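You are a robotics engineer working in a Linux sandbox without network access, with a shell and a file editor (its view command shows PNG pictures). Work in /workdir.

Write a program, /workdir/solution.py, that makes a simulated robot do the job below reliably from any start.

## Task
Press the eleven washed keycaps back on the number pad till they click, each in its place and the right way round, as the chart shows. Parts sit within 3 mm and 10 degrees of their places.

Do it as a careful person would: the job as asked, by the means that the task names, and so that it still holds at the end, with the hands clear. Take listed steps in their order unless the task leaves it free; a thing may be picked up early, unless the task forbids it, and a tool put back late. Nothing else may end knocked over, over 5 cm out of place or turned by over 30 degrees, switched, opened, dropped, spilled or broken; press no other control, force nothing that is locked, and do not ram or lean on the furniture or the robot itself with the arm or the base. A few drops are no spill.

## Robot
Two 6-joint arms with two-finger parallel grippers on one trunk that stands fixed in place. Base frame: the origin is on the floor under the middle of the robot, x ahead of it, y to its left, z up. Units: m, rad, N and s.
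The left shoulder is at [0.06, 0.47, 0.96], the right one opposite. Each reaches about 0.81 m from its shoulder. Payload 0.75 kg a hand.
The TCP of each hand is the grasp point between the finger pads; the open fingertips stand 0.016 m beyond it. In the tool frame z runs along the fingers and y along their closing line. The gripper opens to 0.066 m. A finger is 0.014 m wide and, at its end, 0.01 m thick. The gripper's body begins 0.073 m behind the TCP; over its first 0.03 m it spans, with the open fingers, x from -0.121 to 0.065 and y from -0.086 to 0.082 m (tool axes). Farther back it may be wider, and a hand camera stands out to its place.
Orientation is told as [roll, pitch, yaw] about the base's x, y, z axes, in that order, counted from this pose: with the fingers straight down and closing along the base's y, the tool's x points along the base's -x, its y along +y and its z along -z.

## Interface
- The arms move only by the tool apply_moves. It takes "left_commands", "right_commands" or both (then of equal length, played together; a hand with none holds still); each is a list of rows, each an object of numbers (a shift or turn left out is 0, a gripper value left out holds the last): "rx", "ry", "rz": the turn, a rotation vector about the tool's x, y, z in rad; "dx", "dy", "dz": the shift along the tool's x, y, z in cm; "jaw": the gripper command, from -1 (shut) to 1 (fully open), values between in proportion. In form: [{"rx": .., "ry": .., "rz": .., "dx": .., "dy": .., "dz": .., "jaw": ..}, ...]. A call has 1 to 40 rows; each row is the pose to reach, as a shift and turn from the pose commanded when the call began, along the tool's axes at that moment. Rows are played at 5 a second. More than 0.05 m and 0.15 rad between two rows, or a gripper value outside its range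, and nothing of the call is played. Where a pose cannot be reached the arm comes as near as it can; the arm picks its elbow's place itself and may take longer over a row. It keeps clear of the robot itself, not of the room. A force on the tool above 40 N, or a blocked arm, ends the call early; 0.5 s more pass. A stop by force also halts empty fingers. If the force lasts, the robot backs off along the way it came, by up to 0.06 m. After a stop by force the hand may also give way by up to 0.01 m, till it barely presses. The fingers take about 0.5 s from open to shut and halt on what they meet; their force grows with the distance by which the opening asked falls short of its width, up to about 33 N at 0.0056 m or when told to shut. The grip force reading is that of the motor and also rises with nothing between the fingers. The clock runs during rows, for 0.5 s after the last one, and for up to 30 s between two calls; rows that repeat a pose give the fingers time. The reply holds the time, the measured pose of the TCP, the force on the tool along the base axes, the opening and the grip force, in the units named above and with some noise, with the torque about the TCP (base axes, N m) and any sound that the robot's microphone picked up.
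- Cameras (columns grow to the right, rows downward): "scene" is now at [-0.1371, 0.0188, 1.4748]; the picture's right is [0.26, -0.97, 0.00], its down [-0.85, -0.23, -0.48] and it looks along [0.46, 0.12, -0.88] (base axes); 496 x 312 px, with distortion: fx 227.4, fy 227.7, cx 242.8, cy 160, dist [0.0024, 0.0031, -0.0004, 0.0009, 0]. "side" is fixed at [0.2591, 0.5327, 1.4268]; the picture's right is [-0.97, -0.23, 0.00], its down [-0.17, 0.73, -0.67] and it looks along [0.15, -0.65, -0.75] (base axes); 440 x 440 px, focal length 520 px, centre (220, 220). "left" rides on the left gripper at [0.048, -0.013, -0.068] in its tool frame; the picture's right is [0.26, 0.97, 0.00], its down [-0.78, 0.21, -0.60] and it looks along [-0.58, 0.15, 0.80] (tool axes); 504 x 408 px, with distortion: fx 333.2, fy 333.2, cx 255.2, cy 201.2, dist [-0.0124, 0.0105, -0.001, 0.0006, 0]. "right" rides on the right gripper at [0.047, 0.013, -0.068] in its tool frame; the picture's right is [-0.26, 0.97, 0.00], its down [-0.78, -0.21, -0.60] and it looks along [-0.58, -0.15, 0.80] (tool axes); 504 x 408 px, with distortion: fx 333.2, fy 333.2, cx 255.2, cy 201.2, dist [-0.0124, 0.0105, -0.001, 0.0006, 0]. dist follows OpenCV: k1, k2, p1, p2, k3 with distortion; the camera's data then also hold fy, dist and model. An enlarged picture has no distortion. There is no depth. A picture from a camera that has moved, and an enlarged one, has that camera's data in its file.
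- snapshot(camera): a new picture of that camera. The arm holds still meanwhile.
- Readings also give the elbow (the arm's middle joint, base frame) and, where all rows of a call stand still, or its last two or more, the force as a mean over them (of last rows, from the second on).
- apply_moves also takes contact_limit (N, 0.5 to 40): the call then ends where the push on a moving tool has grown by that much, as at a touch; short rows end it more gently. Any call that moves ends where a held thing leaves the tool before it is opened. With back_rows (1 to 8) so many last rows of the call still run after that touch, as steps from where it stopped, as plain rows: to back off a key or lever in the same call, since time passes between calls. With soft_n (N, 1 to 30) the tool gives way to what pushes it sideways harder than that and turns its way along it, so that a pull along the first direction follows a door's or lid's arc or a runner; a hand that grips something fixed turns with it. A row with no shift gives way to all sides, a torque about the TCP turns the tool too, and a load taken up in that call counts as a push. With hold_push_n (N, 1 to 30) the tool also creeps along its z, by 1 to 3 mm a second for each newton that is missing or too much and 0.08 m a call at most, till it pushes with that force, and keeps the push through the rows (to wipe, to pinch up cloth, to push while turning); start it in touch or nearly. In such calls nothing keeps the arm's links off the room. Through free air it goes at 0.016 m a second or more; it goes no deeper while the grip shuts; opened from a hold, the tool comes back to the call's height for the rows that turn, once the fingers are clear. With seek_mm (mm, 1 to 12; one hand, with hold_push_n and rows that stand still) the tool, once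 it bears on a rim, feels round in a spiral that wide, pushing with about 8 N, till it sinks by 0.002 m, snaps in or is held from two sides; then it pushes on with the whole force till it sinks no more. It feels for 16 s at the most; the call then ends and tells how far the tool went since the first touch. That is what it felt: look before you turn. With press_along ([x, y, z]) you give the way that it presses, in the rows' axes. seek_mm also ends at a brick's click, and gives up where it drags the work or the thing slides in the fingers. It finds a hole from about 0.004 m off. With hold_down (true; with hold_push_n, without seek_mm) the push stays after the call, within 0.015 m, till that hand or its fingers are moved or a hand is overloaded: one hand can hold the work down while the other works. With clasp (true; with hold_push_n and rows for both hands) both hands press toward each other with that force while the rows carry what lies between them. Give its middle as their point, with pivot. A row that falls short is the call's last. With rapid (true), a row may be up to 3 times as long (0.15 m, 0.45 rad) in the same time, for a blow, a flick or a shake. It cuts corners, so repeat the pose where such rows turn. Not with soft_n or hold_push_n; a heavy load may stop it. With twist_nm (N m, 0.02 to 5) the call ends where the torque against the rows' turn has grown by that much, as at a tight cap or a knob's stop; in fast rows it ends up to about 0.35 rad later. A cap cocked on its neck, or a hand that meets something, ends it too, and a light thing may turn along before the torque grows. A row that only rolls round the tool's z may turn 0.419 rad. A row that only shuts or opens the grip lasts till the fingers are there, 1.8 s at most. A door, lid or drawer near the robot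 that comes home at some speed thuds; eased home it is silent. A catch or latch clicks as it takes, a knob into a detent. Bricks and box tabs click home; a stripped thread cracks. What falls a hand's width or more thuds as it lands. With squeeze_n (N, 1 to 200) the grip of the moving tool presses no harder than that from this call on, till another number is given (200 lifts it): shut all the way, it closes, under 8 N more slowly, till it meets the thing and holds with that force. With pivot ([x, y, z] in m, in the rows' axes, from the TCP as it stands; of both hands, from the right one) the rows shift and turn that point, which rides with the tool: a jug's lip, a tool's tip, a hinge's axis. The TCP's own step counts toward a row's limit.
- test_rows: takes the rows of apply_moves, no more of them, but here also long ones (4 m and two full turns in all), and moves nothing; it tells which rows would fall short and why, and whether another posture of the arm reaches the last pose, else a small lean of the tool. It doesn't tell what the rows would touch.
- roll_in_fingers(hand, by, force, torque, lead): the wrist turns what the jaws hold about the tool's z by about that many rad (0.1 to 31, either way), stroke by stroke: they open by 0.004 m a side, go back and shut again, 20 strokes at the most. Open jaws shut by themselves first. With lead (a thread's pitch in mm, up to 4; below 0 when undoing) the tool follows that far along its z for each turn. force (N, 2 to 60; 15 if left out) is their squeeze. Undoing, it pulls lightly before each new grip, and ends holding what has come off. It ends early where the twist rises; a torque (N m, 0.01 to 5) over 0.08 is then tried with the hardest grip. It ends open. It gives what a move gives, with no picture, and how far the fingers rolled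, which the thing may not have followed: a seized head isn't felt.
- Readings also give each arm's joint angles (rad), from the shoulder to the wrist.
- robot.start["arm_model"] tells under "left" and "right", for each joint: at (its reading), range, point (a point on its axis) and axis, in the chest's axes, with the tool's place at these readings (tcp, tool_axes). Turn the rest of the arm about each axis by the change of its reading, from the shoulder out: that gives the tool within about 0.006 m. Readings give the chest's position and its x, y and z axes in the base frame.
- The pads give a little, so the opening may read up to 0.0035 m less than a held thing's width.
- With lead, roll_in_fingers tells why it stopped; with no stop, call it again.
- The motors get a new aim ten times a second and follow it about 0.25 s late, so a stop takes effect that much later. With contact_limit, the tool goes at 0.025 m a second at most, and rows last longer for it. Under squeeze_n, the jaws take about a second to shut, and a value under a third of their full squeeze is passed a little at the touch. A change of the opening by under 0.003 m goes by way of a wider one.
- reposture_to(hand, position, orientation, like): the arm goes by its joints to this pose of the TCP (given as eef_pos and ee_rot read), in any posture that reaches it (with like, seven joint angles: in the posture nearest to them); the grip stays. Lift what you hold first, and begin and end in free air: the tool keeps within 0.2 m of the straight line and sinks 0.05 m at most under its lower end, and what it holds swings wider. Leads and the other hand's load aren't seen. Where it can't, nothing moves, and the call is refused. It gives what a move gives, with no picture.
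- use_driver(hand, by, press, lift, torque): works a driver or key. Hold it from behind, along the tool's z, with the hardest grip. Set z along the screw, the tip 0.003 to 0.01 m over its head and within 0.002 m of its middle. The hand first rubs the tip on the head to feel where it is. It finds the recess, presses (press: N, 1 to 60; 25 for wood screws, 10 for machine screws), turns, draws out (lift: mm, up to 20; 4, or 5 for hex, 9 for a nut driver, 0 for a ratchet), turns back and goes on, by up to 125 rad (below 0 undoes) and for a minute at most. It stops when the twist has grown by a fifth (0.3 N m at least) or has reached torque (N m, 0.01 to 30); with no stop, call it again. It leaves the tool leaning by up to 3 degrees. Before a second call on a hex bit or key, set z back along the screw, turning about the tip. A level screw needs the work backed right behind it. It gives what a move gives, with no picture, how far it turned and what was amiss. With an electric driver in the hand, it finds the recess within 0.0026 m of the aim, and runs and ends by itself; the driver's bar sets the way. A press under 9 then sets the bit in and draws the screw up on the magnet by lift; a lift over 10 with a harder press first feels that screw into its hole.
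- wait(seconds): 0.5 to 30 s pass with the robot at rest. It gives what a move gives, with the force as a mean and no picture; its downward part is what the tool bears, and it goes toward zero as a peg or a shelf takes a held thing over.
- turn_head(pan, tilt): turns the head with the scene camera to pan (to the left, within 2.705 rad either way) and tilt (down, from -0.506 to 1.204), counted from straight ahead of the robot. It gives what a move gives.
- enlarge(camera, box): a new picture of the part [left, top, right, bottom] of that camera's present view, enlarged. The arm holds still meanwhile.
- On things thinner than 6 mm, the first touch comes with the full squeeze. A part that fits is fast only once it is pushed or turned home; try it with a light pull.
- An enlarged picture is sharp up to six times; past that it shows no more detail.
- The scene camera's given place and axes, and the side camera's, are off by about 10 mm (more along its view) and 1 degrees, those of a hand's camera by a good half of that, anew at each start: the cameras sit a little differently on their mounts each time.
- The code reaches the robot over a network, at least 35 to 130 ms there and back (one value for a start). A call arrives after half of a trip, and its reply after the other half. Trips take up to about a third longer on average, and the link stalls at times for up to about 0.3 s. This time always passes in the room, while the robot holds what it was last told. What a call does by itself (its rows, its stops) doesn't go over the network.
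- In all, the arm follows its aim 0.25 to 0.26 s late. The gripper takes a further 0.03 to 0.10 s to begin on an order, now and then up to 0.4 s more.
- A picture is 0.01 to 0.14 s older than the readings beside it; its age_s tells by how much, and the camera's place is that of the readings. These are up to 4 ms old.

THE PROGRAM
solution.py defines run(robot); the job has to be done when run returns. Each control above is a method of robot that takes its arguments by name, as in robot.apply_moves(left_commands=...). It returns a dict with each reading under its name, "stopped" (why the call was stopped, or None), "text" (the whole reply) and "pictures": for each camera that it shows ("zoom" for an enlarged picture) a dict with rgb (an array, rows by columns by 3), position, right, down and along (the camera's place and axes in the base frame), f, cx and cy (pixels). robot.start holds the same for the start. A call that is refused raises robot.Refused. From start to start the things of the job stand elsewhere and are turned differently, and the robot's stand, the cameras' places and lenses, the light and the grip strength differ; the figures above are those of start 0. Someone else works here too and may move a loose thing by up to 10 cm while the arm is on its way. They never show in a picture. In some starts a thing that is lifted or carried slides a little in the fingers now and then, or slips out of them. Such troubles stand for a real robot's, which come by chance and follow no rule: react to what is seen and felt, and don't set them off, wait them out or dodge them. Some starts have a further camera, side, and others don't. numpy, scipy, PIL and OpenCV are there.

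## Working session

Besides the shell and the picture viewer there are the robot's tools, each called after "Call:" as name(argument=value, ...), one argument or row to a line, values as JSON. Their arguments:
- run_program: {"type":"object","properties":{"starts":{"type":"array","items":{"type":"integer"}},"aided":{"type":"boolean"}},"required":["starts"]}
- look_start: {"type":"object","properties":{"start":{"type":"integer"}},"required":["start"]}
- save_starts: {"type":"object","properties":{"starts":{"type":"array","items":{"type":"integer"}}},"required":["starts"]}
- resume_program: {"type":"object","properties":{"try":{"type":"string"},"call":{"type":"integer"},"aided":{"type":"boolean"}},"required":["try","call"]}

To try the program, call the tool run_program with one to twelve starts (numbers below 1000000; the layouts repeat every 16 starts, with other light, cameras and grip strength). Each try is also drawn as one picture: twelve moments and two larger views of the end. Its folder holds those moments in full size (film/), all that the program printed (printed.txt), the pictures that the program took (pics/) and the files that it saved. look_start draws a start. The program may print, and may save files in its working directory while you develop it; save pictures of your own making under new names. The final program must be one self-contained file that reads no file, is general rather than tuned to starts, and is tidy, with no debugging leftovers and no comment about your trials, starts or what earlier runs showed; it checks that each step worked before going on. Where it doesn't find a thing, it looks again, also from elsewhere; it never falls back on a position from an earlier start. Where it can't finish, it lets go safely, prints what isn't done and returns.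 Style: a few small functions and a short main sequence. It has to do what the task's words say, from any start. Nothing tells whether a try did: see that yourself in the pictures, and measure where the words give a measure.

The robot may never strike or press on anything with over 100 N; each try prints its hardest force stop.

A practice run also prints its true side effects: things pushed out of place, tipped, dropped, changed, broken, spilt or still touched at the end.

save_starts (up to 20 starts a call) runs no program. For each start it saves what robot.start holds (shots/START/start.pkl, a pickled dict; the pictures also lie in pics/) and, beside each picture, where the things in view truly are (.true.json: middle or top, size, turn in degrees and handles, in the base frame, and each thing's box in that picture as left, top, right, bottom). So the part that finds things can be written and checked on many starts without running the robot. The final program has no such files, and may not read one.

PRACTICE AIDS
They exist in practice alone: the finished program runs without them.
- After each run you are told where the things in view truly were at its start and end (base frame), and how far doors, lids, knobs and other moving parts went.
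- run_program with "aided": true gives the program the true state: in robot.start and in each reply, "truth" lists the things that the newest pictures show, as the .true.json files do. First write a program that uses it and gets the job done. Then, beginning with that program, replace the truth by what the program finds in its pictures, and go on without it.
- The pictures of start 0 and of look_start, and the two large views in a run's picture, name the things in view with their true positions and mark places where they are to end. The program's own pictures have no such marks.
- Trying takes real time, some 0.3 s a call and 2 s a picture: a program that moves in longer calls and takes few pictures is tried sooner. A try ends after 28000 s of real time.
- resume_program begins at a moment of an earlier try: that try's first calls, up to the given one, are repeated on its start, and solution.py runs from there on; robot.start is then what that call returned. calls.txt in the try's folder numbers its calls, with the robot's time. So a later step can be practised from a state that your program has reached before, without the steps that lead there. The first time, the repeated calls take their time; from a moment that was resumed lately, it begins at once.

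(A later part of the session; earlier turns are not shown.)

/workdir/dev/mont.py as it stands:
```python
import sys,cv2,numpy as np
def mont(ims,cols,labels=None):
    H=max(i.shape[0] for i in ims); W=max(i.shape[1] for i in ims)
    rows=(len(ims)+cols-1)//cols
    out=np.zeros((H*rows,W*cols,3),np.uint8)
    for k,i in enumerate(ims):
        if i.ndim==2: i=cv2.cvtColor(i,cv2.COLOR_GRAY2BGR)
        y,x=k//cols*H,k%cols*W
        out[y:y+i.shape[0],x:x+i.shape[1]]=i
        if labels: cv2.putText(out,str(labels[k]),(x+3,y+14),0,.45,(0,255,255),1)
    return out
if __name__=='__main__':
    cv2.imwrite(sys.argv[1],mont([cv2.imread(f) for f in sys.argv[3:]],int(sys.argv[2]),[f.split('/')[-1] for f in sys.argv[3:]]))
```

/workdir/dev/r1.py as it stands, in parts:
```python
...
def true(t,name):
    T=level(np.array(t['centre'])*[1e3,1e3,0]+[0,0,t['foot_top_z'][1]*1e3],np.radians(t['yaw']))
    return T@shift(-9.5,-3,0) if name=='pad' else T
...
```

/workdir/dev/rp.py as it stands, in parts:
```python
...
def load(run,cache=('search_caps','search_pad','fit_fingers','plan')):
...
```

View /workdir/out/a1.png

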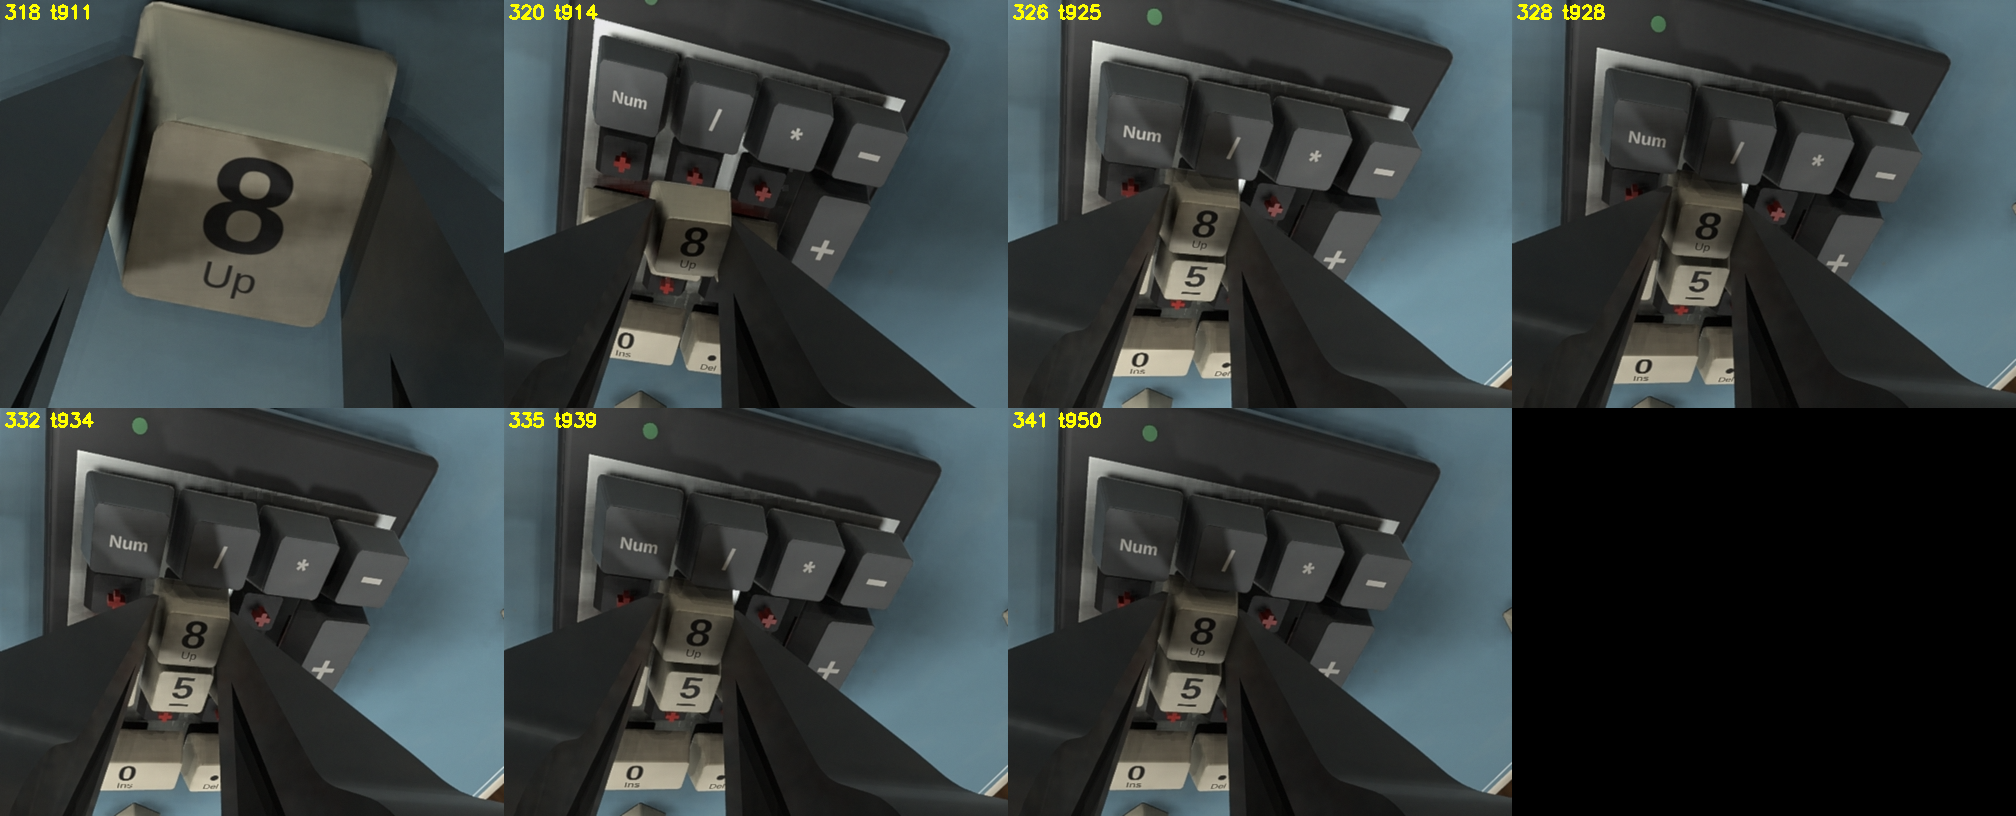

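View /workdir/out/a2.png

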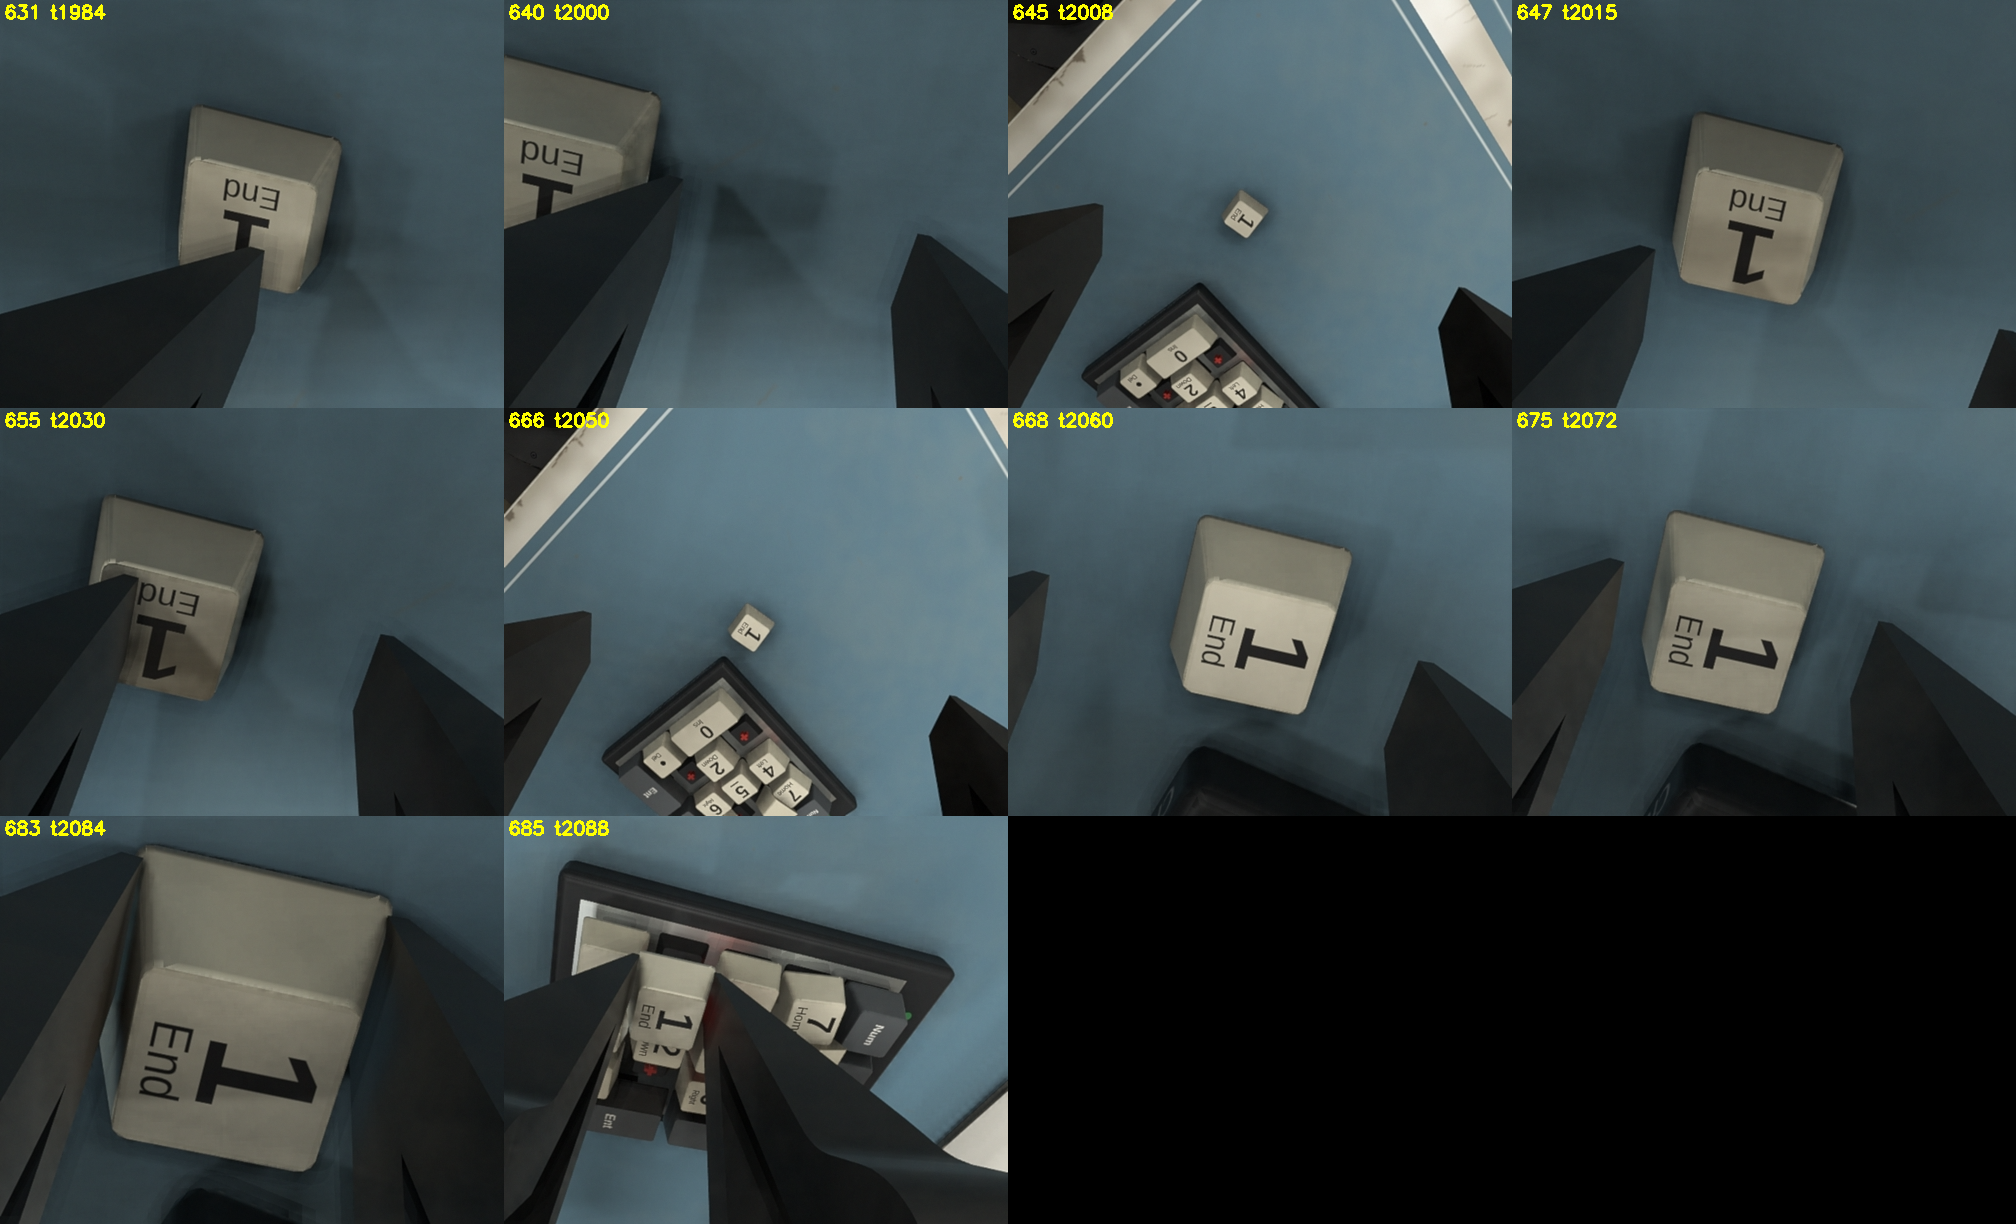

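```bash
cd /workdir; grep -l reposture dev/*.py runs/*/solution.py; for r in 008_start9 009_start9 010_start9 011_start9 012_start9 013_start9 014_start9; do echo "== $r"; head -c 900 runs/$r/printed.txt; done; cat dev/x6.py
```

```text
dev/e3.py
dev/e4.py
dev/e5.py
dev/x2.py
dev/x4.py
runs/004_start0/solution.py
runs/004_start1/solution.py
runs/004_start16/solution.py
runs/005_start0/solution.py
runs/006_start0/solution.py
runs/011_start9/solution.py
runs/013_start9/solution.py
runs/018_start2/solution.py
runs/019_start12/solution.py
runs/019_start4/solution.py
== 008_start9
pad t 8.8 right p [0.3662 0.0377 0.8507] rot [-0.005, -0.035, -1.368] f [-2.  -4.6  0.6] w 0.0659 gf 0.1 stop None
pad t 9.7 right p [0.3663 0.038  0.8508] rot [-0.003, -0.035, -1.37] f [-0.1 -2.   0.8] w 0.0659 gf 0.1 stop None
pad t 10.7 right p [0.3612 0.0403 0.8466] rot [-0.01, -0.033, -1.266] f [ 3.9  6.3 -1.6] w 0.0659 gf 0.1 stop None
pad t 11.5 right p [0.3605 0.0423 0.8636] rot [0.0, -0.021, -1.21] f [ 1.2 -0.6  1.4] w 0.0659 gf 0.0 stop None
pad t 13.8 right p [0.3279 0.0559 0.8802] rot [-0.014, -0.063, -0.396] f [ 4.4  7.4 -0.6] w 0.0659 gf 0.0 stop None
pad t 15.2 right p [0.36   0.0382 0.8415] rot [0.005, 0.037, -0.386] f [2.2 6.1 0.4] w 0.0659 gf 0.0 stop None
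pad t 16.9 right p [0.3573 0.0311 0.8324] rot [-0.002, 0.056, 0.099] f [-0.8 -2.4 -0.8] w 0.0659 gf 0.1 stop None
pad t 18.1 right p [0.3563 0.0302 0.8408] rot [0.0, 0.007, 0.103] f [ 7.6 11.5 -1.1] w 0.0659 gf 0.0 st== 009_start9
 t 6.3 right p [ 0.3309 -0.1053  0.8046] rot [0.0, -0.01, 1.203] f [0.1 0.4 1.6] w 0.0659 gf 0.0 stop None
 t 8.0 right p [ 0.331  -0.1053  0.8043] rot [0.0, -0.01, 1.203] f [-0.4  1.5  1.3] w 0.0427 gf 0.1 stop None
 t 9.4 right p [ 0.3312 -0.1051  0.8042] rot [0.0, -0.01, 1.201] f [1.4 0.9 2.3] w 0.0229 gf 0.0 stop None
 t 11.1 right p [ 0.3311 -0.1054  0.8039] rot [0.0, -0.01, 1.201] f [0.2 0.9 0.9] w 0.0149 gf 0.0 stop None
 t 12.5 right p [ 0.3311 -0.1057  0.8034] rot [0.0, -0.01, 1.201] f [0.7 0.2 0.7] w 0.0 gf 25.7 stop None
 t 21.2 left p [0.3315 0.1537 0.8021] rot [0.005, 0.002, -1.2] f [-2.4  2.9  1.2] w 0.066 gf 0.0 stop None
 t 22.9 left p [0.3317 0.1532 0.8019] rot [0.005, 0.004, -1.203] f [-3.2  4.4  0.4] w 0.0431 gf 0.1 stop None
 t 24.5 left p [0.3317 0.1532 0.802 ] rot [0.005, 0.004, -1.204] f [-3.1  2.1  0.4] w 0.0227 gf 0.1 stop None
 t 26.2 left p [0.3318 0.153  0.802== 010_start9
fingers [ 0.    0.    0.    0.51 -2.1   2.86] 0.22257921
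 pad 17 0.98 sc 11.1 surprise 1.4 [ 3.09 -0.67 -2.42] [-0.03  3.28  2.81] sd [0.07 0.13 0.25]
 pad 17 0.98 sc 11.7 surprise 1.4 [-0.55 -0.01 -0.02] [-3.99  1.96  0.3 ] sd [0.09 0.04 0.16]
 pad 17 0.96 sc 12.1 surprise 0.6 [ 0.08  0.04 -0.03] [-0.2  -0.33 -0.33] sd [0.04 0.08 0.17]
 pad 17 0.97 sc 12.0 surprise 0.5 [ 0.19 -0.14  0.  ] [0.45 0.52 0.07] sd [0.07 0.07 0.18]
 pad 17 0.97 sc 12.2 surprise 0.7 [0.06 0.11 0.02] [-0.61 -0.05 -0.2 ] sd [0.06 0.07 0.15]
errors [-0.69 -0.15  0.25  2.94  0.39 -2.91  0.26  0.32 -0.07] [ 0.19 -0.02  0.02] 739.6525348529602
 cap 4 0.996 surprise 0.4 [-0.    0.01 -0.56] [-2.44 -4.25  0.39] sd [0.07 0.25 0.75]
 settle [ 0.5 -1.3 -1. ] [-1.7  0.6 -0.4] [ 1.   0.2 -0.7] [0.9 2.7 0.3] [ 1.1 -1.1  0.7] [ 0.   1.6 -0.9] [-1.4 -3.1 -2.1] [-0.6  1.6  0.4] leads [ 5.7  9.3 10.3  7.6 -1.6  7.2]
 cap 4 0.993 == 011_start9
slow [0.35 0.24 0.38 0.94 0.   0.94] [ 359.07 -100.95  856.08   -5.67    7.     -1.33]
fast [0.22 0.32 0.31 0.37 0.   0.  ] [ 359.3  -100.9   856.33   -5.17    7.      0.  ]
0.8 1 sd [0.12 0.17 0.52 1.13 0.63 0.  ] mean [-0.07 -0.12 -0.86 -0.22  0.22  0.  ]
[[-0.1 -0.1 -0.1 -0.1 -0.1 -0.1  0.   0.1 -0.3  0.1]
 [-0.2 -0.1  0.  -0.4 -0.1  0.1 -0.2  0.  -0.4  0. ]
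 [-1.7 -0.3 -1.  -0.7 -0.3 -1.3 -0.9 -1.1 -1.9 -0.2]]
0.8 4 sd [0.24 0.23 0.47 1.91 1.89 0.  ] mean [ 0.    0.   -0.8   0.11  0.    0.  ]
[[-0.2  0.   0.1 -0.3  0.1 -0.1  0.4 -0.3  0.3 -0.2]
 [-0.7  0.1  0.3 -0.1 -0.2 -0.1  0.2 -0.1  0.3 -0.4]
 [-3.2 -0.3 -0.4 -1.4 -0.8 -0.4 -0.8 -0.8 -0.5 -1.8]]
2 4 sd [0.16 0.3  0.44 1.28 1.28 0.  ] mean [-0.04 -0.09 -2.17 -0.29  0.29  0.  ]
[[-0.1 -0.3 -0.1  0.2  0.  -0.2  0.1  0. ]
 [-0.3 -0.1 -0.1 -0.1  0.2 -0.3  0.4 -0.6]
 [-2.4 -1.9 -1.6 -2.7 -2.1 -2.4 -1.7 -2.8]]
1.2 1 sd [0.13 0.28 0.41 1== 012_start9
fingers [-0.    0.01  0.    0.6  -2.02  2.65] 0.22425795
 pad 17 0.98 sc 11.0 surprise 1.5 [ 3.22 -0.77 -2.35] [0.05 3.5  2.59] sd [0.07 0.13 0.25]
 pad 17 0.97 sc 11.8 surprise 1.5 [-0.54  0.14 -0.06] [-4.37  2.24  0.49] sd [0.09 0.04 0.16]
 pad 16 0.96 sc 11.9 surprise 0.5 [ 0.18 -0.17 -0.01] [ 0.14  0.62 -0.29] sd [0.08 0.09 0.22]
errors [-0.58  0.03  0.17  3.    0.21 -3.03  0.17  0.36 -0.08] [ 0.01  0.08 -0.  ] 738.1845040048203
==  4 4 4
 cap 4 0.996 surprise 0.5 [ 0.    0.03 -0.36] [-3.32 -4.88  0.49] sd [0.07 0.25 0.8 ]
 settle [0.1 0.5 2.7] [0.3 0.7 2.1] [-0.4 -0.3 -1.4] leads [  6. -14.  -1.   3.   1.   6.]
 cap 4 0.972 surprise 0.5 [ 0.03 -0.02  0.01] [-0.13 -0.2  -0.05] sd [0.09 0.27 0.57]
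 settle [-0.2  0.6  0.7] [0.8 1.3 1.2] [-0.2 -0.5  0.4] leads [  6. -15.  -5.   5.   7.   9.]
 before [ 0.1  -0.53 -4.39]
 grip 14.7 6.3 [0.8 0.4 2.1] moved [-0.39 -0.2  -0.5 ] 44.2
 held 0.== 013_start9
h1 row
[-6.3  8.9  5.4  4.3 -3.5 -8.4  0.7 -3.2 -5.7] | [ 0.1 -0.1  0.9  0.0 -0.8  0.1 -0.1 -0.1 -0.2] | [-0.1  0.0 -0.2]
[-7.7  6.4  7.2  4.3 -2.9 -6.8  1.0 -3.9 -5.0] | [ 0.2  1.3 -1.6 -0.3  2.5 -0.7 -0.1 -0.1 -0.2] | [-0.2 -0.1 -0.2]
[-6.9  7.8  5.3  2.4 -3.5 -6.1  1.3 -3.4 -5.2] | [ 0.5  0.9 -1.0 -1.2  1.7  1.1 -0.1 -0.1 -0.2] | [-0.1 -0.1 -0.1]
[-4.5  7.8  1.5  1.2  2.0 -3.1  0.6 -2.7 -4.2] | [ 0.3  0.9  0.2 -0.6 -0.3 -1.4 -0.1 -0.1 -0.5] | [ 0.0 -0.2 -0.4]
[-6.1  7.7 -0.4  4.3  3.5 -8.1  1.0 -2.5 -3.6] | [ 0.5  0.9 -1.0 -1.2  1.7  1.1 -0.1 -0.1 -0.2] | [-0.1 -0.1 -0.2]
[-3.1 10.7 -4.2  0.5  5.6 -6.4  0.6 -1.7 -4.1] | [ 0.1 -0.1  0.9  0.0 -0.8  0.1 -0.1 -0.1 -0.2] | [-0.1 -0.1 -0.2]
h6 row
[-3.8 11.3 -4.5  5.2  4.5 -8.3  0.3 -1.2 -4.3] | [ 0.1 -0.1  0.9  0.0 -0.8  0.1 -0.1 -0.1 -0.2] | [ 0.0 -0.2 -0.3]
[-4.6  8.1  2.2  2.4 -0.6 -5.8  0.6 -2.4 -4.5] | [ 0.1 -0.1  0.9  0.0 -0.8  0.1 -== 014_start9
fingers [ 0.01  0.   -0.   -0.23 -3.17  5.11] 0.15277725
 pad 17 0.88 sc 10.3 surprise 1.4 [ 2.99 -0.2  -2.58] [-1.71  2.69  4.8 ] sd [0.07 0.16 0.3 ]
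 pad 17 0.93 sc 11.6 surprise 1.8 [-0.91 -0.61 -0.04] [-0.9   1.03 -0.33] sd [0.1  0.04 0.17]
 pad 16 0.87 sc 11.7 surprise 0.8 [ 0.26 -0.06 -0.  ] [-1.02  0.72  0.14] sd [0.08 0.09 0.23]
errors [-0.53  0.1   0.11  2.84  0.23 -1.93  0.54  0.21 -0.05] [-0.49  0.02 -0.01] 740.3442433895433
==  4 (0, 0)
2 -0.17
 cap 4 0.997 surprise 0.5 [-0.01  0.12 -1.78] [-1.95 -7.42  0.78] sd [0.42 0.04 0.81]
 settle [-0.2  1.6  3.3] [ 0.3 -0.2 -0.7] leads [  7. -13.  -2.   2.   0.  11.]
 cap 4 0.996 surprise 0.6 [-0.15  0.04  0.  ] [ 0.13  0.22 -0.19] sd [0.35 0.09 0.5 ]
 settle [ 0.3 -0.9  0.3] [ 0.  -0.4  0.1] leads [  5. -14.  -3.   5.   6.   5.]
 before [-0.27 -0.14 -3.61]
 grip 13.899999999999999 7.8 [-0.5 -1.4  2. ] moved [-1.73 -1.35 -1.58] 47.5
 hdef probe(robot,a):
    base=inv(a.chain(a.command)[0]); shown=0
    def ok(x,y,z,yaw):
        nonlocal shown
        row=untwist(base@hand((x,y,z),yaw))*(1,1,1,.1,.1,.1); r=robot.test_rows(right_commands=[dict(zip(('rx','ry','rz','dx','dy','dz'),row.tolist()))])
        return r['text']
    for x,y,z,yaw in ((245,-240,760,-1.3),(245,-240,775,-1.3),(265,-240,760,-1.57),(285,-240,760,-1.57),(305,-240,760,-1.57),(245,-240,760,0),(265,-240,760,0),(245,-100,760,0),(245,-100,760,-1.57)): print(x,y,z,yaw,ok(x,y,z,yaw)[:260])
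def main(robot):
    global robot_; robot_=robot
    arms,w=prepare(robot,['right']); a=arms[1]; probe(robot,a)
    for name,off,ks in (('6',(0,0),(1,3)),('4',(0,2.5),(1,3)),('5',(0,0),(1,3)),('2',(2.5,0),(0,2)),('1',(0,0),(0,1,2,3))):
        try:
            print('== ',name,off); b,k,lean=plan(w,[a],name,ks); print(k,lean)
            up=a.pose.copy(); up[2,3]=max(up[2,3],w.bench+70); a.move(up)
            pick(w,a,name,k,6.5,lean,5); place(w,a,name,off)
        except (Setback,TypeError) as e: print(e); a.holding=None
    park(a)
```

```bash
cd /workdir; cat dev/x4.py; cat runs/013_start9/printed.txt | head -120; cat dev/x2.py | head -60
```

```text
def main(robot):
    a=Arm(robot,'right')
    a.take(robot.reposture_to(hand='right',position=[.32,-.06,.83],orientation=[0,0,0])); a.command=a.solve(frame(DOWN,(320,-60,830)),a.angles)[0]
    q=a.command.copy(); way=np.array([3,8,10,-8,-30,10])/1e3; back=(LEADS[:,1]-LEADS[:,0])*np.sign(way)
    f=lambda:np.r_[(a.angles-q)*1e3,a.read[:3,3]-(320,-60,830)]
    np.set_printoptions(precision=1,floatmode='fixed',sign=' ')
    for name,hold,still in (('h1',1,'row'),('h6',6,'row'),('h1',1,'wait')):
        print(name,still)
        for i in range(6):
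            a.play([q-2*way-back]*3+[q-way,q-way/2,q]+[q]*hold); A=f()
            if still=='row': a.play([q])
            else: a.take(robot.wait(seconds=.7))
            B=f(); a.play([q]); C=f(); print(A,'|',B-A,'|',(C-B)[6:])
h1 row
[-6.3  8.9  5.4  4.3 -3.5 -8.4  0.7 -3.2 -5.7] | [ 0.1 -0.1  0.9  0.0 -0.8  0.1 -0.1 -0.1 -0.2] | [-0.1  0.0 -0.2]
[-7.7  6.4  7.2  4.3 -2.9 -6.8  1.0 -3.9 -5.0] | [ 0.2  1.3 -1.6 -0.3  2.5 -0.7 -0.1 -0.1 -0.2] | [-0.2 -0.1 -0.2]
[-6.9  7.8  5.3  2.4 -3.5 -6.1  1.3 -3.4 -5.2] | [ 0.5  0.9 -1.0 -1.2  1.7  1.1 -0.1 -0.1 -0.2] | [-0.1 -0.1 -0.1]
[-4.5  7.8  1.5  1.2  2.0 -3.1  0.6 -2.7 -4.2] | [ 0.3  0.9  0.2 -0.6 -0.3 -1.4 -0.1 -0.1 -0.5] | [ 0.0 -0.2 -0.4]
[-6.1  7.7 -0.4  4.3  3.5 -8.1  1.0 -2.5 -3.6] | [ 0.5  0.9 -1.0 -1.2  1.7  1.1 -0.1 -0.1 -0.2] | [-0.1 -0.1 -0.2]
[-3.1 10.7 -4.2  0.5  5.6 -6.4  0.6 -1.7 -4.1] | [ 0.1 -0.1  0.9  0.0 -0.8  0.1 -0.1 -0.1 -0.2] | [-0.1 -0.1 -0.2]
h6 row
[-3.8 11.3 -4.5  5.2  4.5 -8.3  0.3 -1.2 -4.3] | [ 0.1 -0.1  0.9  0.0 -0.8  0.1 -0.1 -0.1 -0.2] | [ 0.0 -0.2 -0.3]
[-4.6  8.1  2.2  2.4 -0.6 -5.8  0.6 -2.4 -4.5] | [ 0.1 -0.1  0.9  0.0 -0.8  0.1 -0.1 -0.1 -0.2] | [-0.1 -0.1 -0.2]
[-6.0  9.4  1.4 -1.4  0.4 -5.4  1.7 -3.2 -4.9] | [-0.5  0.2 -0.1  1.9  0.9 -1.4 -0.2 -0.1 -0.1] | [-0.1 -0.1 -0.2]
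[-6.8  9.6  0.6  2.4 -0.5 -6.0  1.7 -2.7 -4.8] | [-0.6  0.6 -0.3  1.9  0.8 -1.5 -0.1 -0.1 -0.2] | [-0.1 -0.1 -0.2]
[-4.8  3.4  5.3  3.1  3.8 -6.3 -0.1 -3.5 -3.0] | [ 0.2 -0.2  1.2  0.0 -1.0  0.2 -0.2 -0.1 -0.2] | [-0.1 -0.1 -0.2]
[-4.6  5.8  3.7  5.5 -0.5 -9.2  0.0 -2.3 -3.8] | [ 0.1 -0.3  0.8  0.0 -0.6  0.1 -0.1 -0.1 -0.1] | [-0.1 -0.1 -0.2]
h1 wait
[-3.7  8.8 -0.6  3.1  4.2 -5.2  0.1 -2.2 -4.1] | [ 0.6  0.5 -0.2 -2.2  0.8  1.6  0.0 -0.2 -0.2] | [-0.1  0.0 -0.1]
[-6.9  9.9 -1.2  4.3  2.0 -8.0  1.5 -2.5 -4.5] | [ 0.7  0.7  0.3 -0.3  1.3  0.9 -0.5 -0.2 -0.4] | [ 0.0  0.1  0.3]
[-3.3 11.3 -3.3  1.2  3.4 -2.9  0.6 -1.6 -4.6] | [ 0.1 -0.3  1.8  0.0 -1.4  0.1 -0.2 -0.2 -0.3] | [-0.1 -0.1 -0.2]
[-7.5 10.2 -3.2  4.3  3.8 -8.6  1.9 -2.4 -4.1] | [-0.1  1.9 -0.1 -0.3  0.4  0.1 -0.1 -0.3 -0.9] | [-0.1  0.0 -0.2]
[-3.7  9.4  3.2  2.4 -2.9 -4.9  0.2 -2.2 -5.4] | [-0.1  1.3 -1.3  0.7  2.7 -0.5 -0.2 -0.2 -0.3] | [-0.1 -0.1 -0.2]
[-4.7  7.2  6.4  5.6 -4.6 -7.4 -0.1 -2.6 -5.2] | [ 0.7  0.8 -0.7 -1.2  1.6  1.3 -0.2 -0.1 -0.2] | [-0.1 -0.1 -0.2]
calls 55 pictures 0 cpu 1
def main(robot):
    a=Arm(robot,'right')
    a.take(robot.reposture_to(hand='right',position=[.36,-.1,.86],orientation=[0,0,0]))
    def go(dz,n,hold=1):
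        rows=[{'dz':dz/10*min(1,(i+1)/n)} for i in range(n+hold)]; a.take(robot.apply_moves(right_commands=rows)); return np.r_[a.read[:3,3],np.array(a.reply['right_ee_rot'])*1e3]
    for name,n in (('slow',38),('fast',6)):
        P=[]
        for i in range(6):
            go(-28,n); P.append(go(28,n))
        print(name,np.std(P,0),np.mean(P,0))
    for step,n,calls in ((.8,1,10),(.8,4,10),(2,4,8),(1.2,1,8),(.4,1,12)):
        go(-40,4); P=[go(25,4)]+[go(step,n) for i in range(calls)]; go(15-step*calls,4); D=np.diff(P,axis=0); print(step,n,'sd',D[1:].std(0),'mean',D[1:].mean(0)); print(D[:,:3].T)
    go(-40,4); P=[go(25,4)]
    for i in range(8): a.take(robot.wait(seconds=3)); P.append(np.r_[a.read[:3,3],np.array(a.reply['right_ee_rot'])*1e3]); print(P[-1]-P[0],a.angles*1e3,a.reply['right_mean force'])
```

```bash
cd /workdir; ls shots/3 shots/3/pics; python3 - <<'E'
import json,glob
d=json.load(open(glob.glob('shots/3/pics/*scene.true.json')[0]))
print(type(d)); 
for t in (d if isinstance(d,list) else d.get('things',d)): print(t)
E
python3 - <<'E'
import pickle,cv2,numpy as np,sys
sys.path.insert(0,'dev')
from mont import mont
ims=[]
for s in range(16):
    st=pickle.load(open(f'shots/{s}/start.pkl','rb')); im=st['pictures']['scene']['rgb'][:200,130:420,::-1]
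    ims.append(cv2.resize(im,None,fx=1.7,fy=1.7,interpolation=cv2.INTER_CUBIC))
cv2.imwrite('out/a1.png',mont(ims,4,list(range(16))))
E
```

```text
shots/3:
pics
start.pkl

shots/3/pics:
000_left.json
000_left.png
000_left.true.json
000_right.json
000_right.png
000_right.true.json
000_scene.json
000_scene.png
000_scene.true.json
000_side.json
000_side.png
000_side.true.json
<class 'dict'>
{'name': 'number pad', 'centre': [0.349, 0.018, 0.754], 'size': [0.092, 0.12, 0.029], 'yaw': -100.0, 'tilt': 0, 'foot_top_z': [0.74, 0.769], 'box': [189, 129, 212, 156]}
{'name': 'nine keycap', 'centre': [0.465, 0.041, 0.746], 'size': [0.018, 0.018, 0.012], 'yaw': -143.0, 'tilt': 0, 'foot_top_z': [0.74, 0.751]}
{'name': 'eight keycap', 'centre': [0.274, 0.189, 0.746], 'size': [0.018, 0.018, 0.012], 'yaw': -155.0, 'tilt': 0, 'foot_top_z': [0.74, 0.751], 'box': [159, 166, 165, 171]}
{'name': 'seven keycap', 'centre': [0.352, -0.067, 0.746], 'size': [0.018, 0.018, 0.012], 'yaw': -92.0, 'tilt': 0, 'foot_top_z': [0.74, 0.751]}
{'name': 'six keycap', 'centre': [0.445, -0.011, 0.746], 'size': [0.018, 0.018, 0.012], 'yaw': 88.0, 'tilt': 0, 'foot_top_z': [0.74, 0.751]}
{'name': 'five keycap', 'centre': [0.293, 0.145, 0.746], 'size': [0.018, 0.018, 0.012], 'yaw': 90.0, 'tilt': 0, 'foot_top_z': [0.74, 0.751], 'box': [170, 159, 175, 164]}
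{'name': 'four keycap', 'centre': [0.281, -0.143, 0.746], 'size': [0.018, 0.018, 0.012], 'yaw': 53.0, 'tilt': 0, 'foot_top_z': [0.74, 0.751]}
{'name': 'three keycap', 'centre': [0.364, 0.183, 0.746], 'size': [0.018, 0.018, 0.012], 'yaw': 105.0, 'tilt': 0, 'foot_top_z': [0.74, 0.751], 'box': [158, 146, 164, 152]}
{'name': 'two keycap', 'centre': [0.246, -0.019, 0.746], 'size': [0.018, 0.018, 0.012], 'yaw': 6.0, 'tilt': 0, 'foot_top_z': [0.74, 0.751], 'box': [212, 158, 218, 163]}
{'name': 'one keycap', 'centre': [0.351, 0.132, 0.746], 'size': [0.018, 0.018, 0.012], 'yaw': 83.0, 'tilt': 0, 'foot_top_z': [0.74, 0.751], 'box': [171, 146, 176, 151]}
{'name': 'point keycap', 'centre': [0.441, 0.123, 0.746], 'size': [0.018, 0.018, 0.012], 'yaw': -76.0, 'tilt': 0, 'foot_top_z': [0.74, 0.751]}
{'name': 'zero keycap', 'centre': [0.453, -0.118, 0.746], 'size': [0.037, 0.018, 0.012], 'yaw': 175.0, 'tilt': 0, 'foot_top_z': [0.74, 0.751], 'box': [222, 112, 227, 120]}
{'name': 'small gold heatsink', 'centre': [0.418, 0.29, 0.747], 'size': [0.028, 0.028, 0.014], 'yaw': -82.0, 'tilt': 0, 'foot_top_z': [0.74, 0.754], 'box': [128, 140, 138, 149]}
{'name': 'blue network card', 'centre': [0.472, 0.356, 0.786], 'size': [0.018, 0.081, 0.075], 'yaw': -90.0, 'tilt': 0, 'foot_top_z': [0.749, 0.824], 'box': [102, 118, 118, 145]}
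{'name': 'new clock cell', 'centre': [0.383, 0.364, 0.758], 'size': [0.02, 0.003, 0.02], 'yaw': -90.0, 'tilt': 7, 'foot_top_z': [0.747, 0.769]}
{'name': 'key layout chart', 'centre': [0.619, 0.119, 0.873], 'size': [0.36, 0.193, 0.265], 'yaw': -98.0, 'tilt': 0, 'foot_top_z': [0.74, 1.005], 'box': [111, 36, 207, 123]}
```

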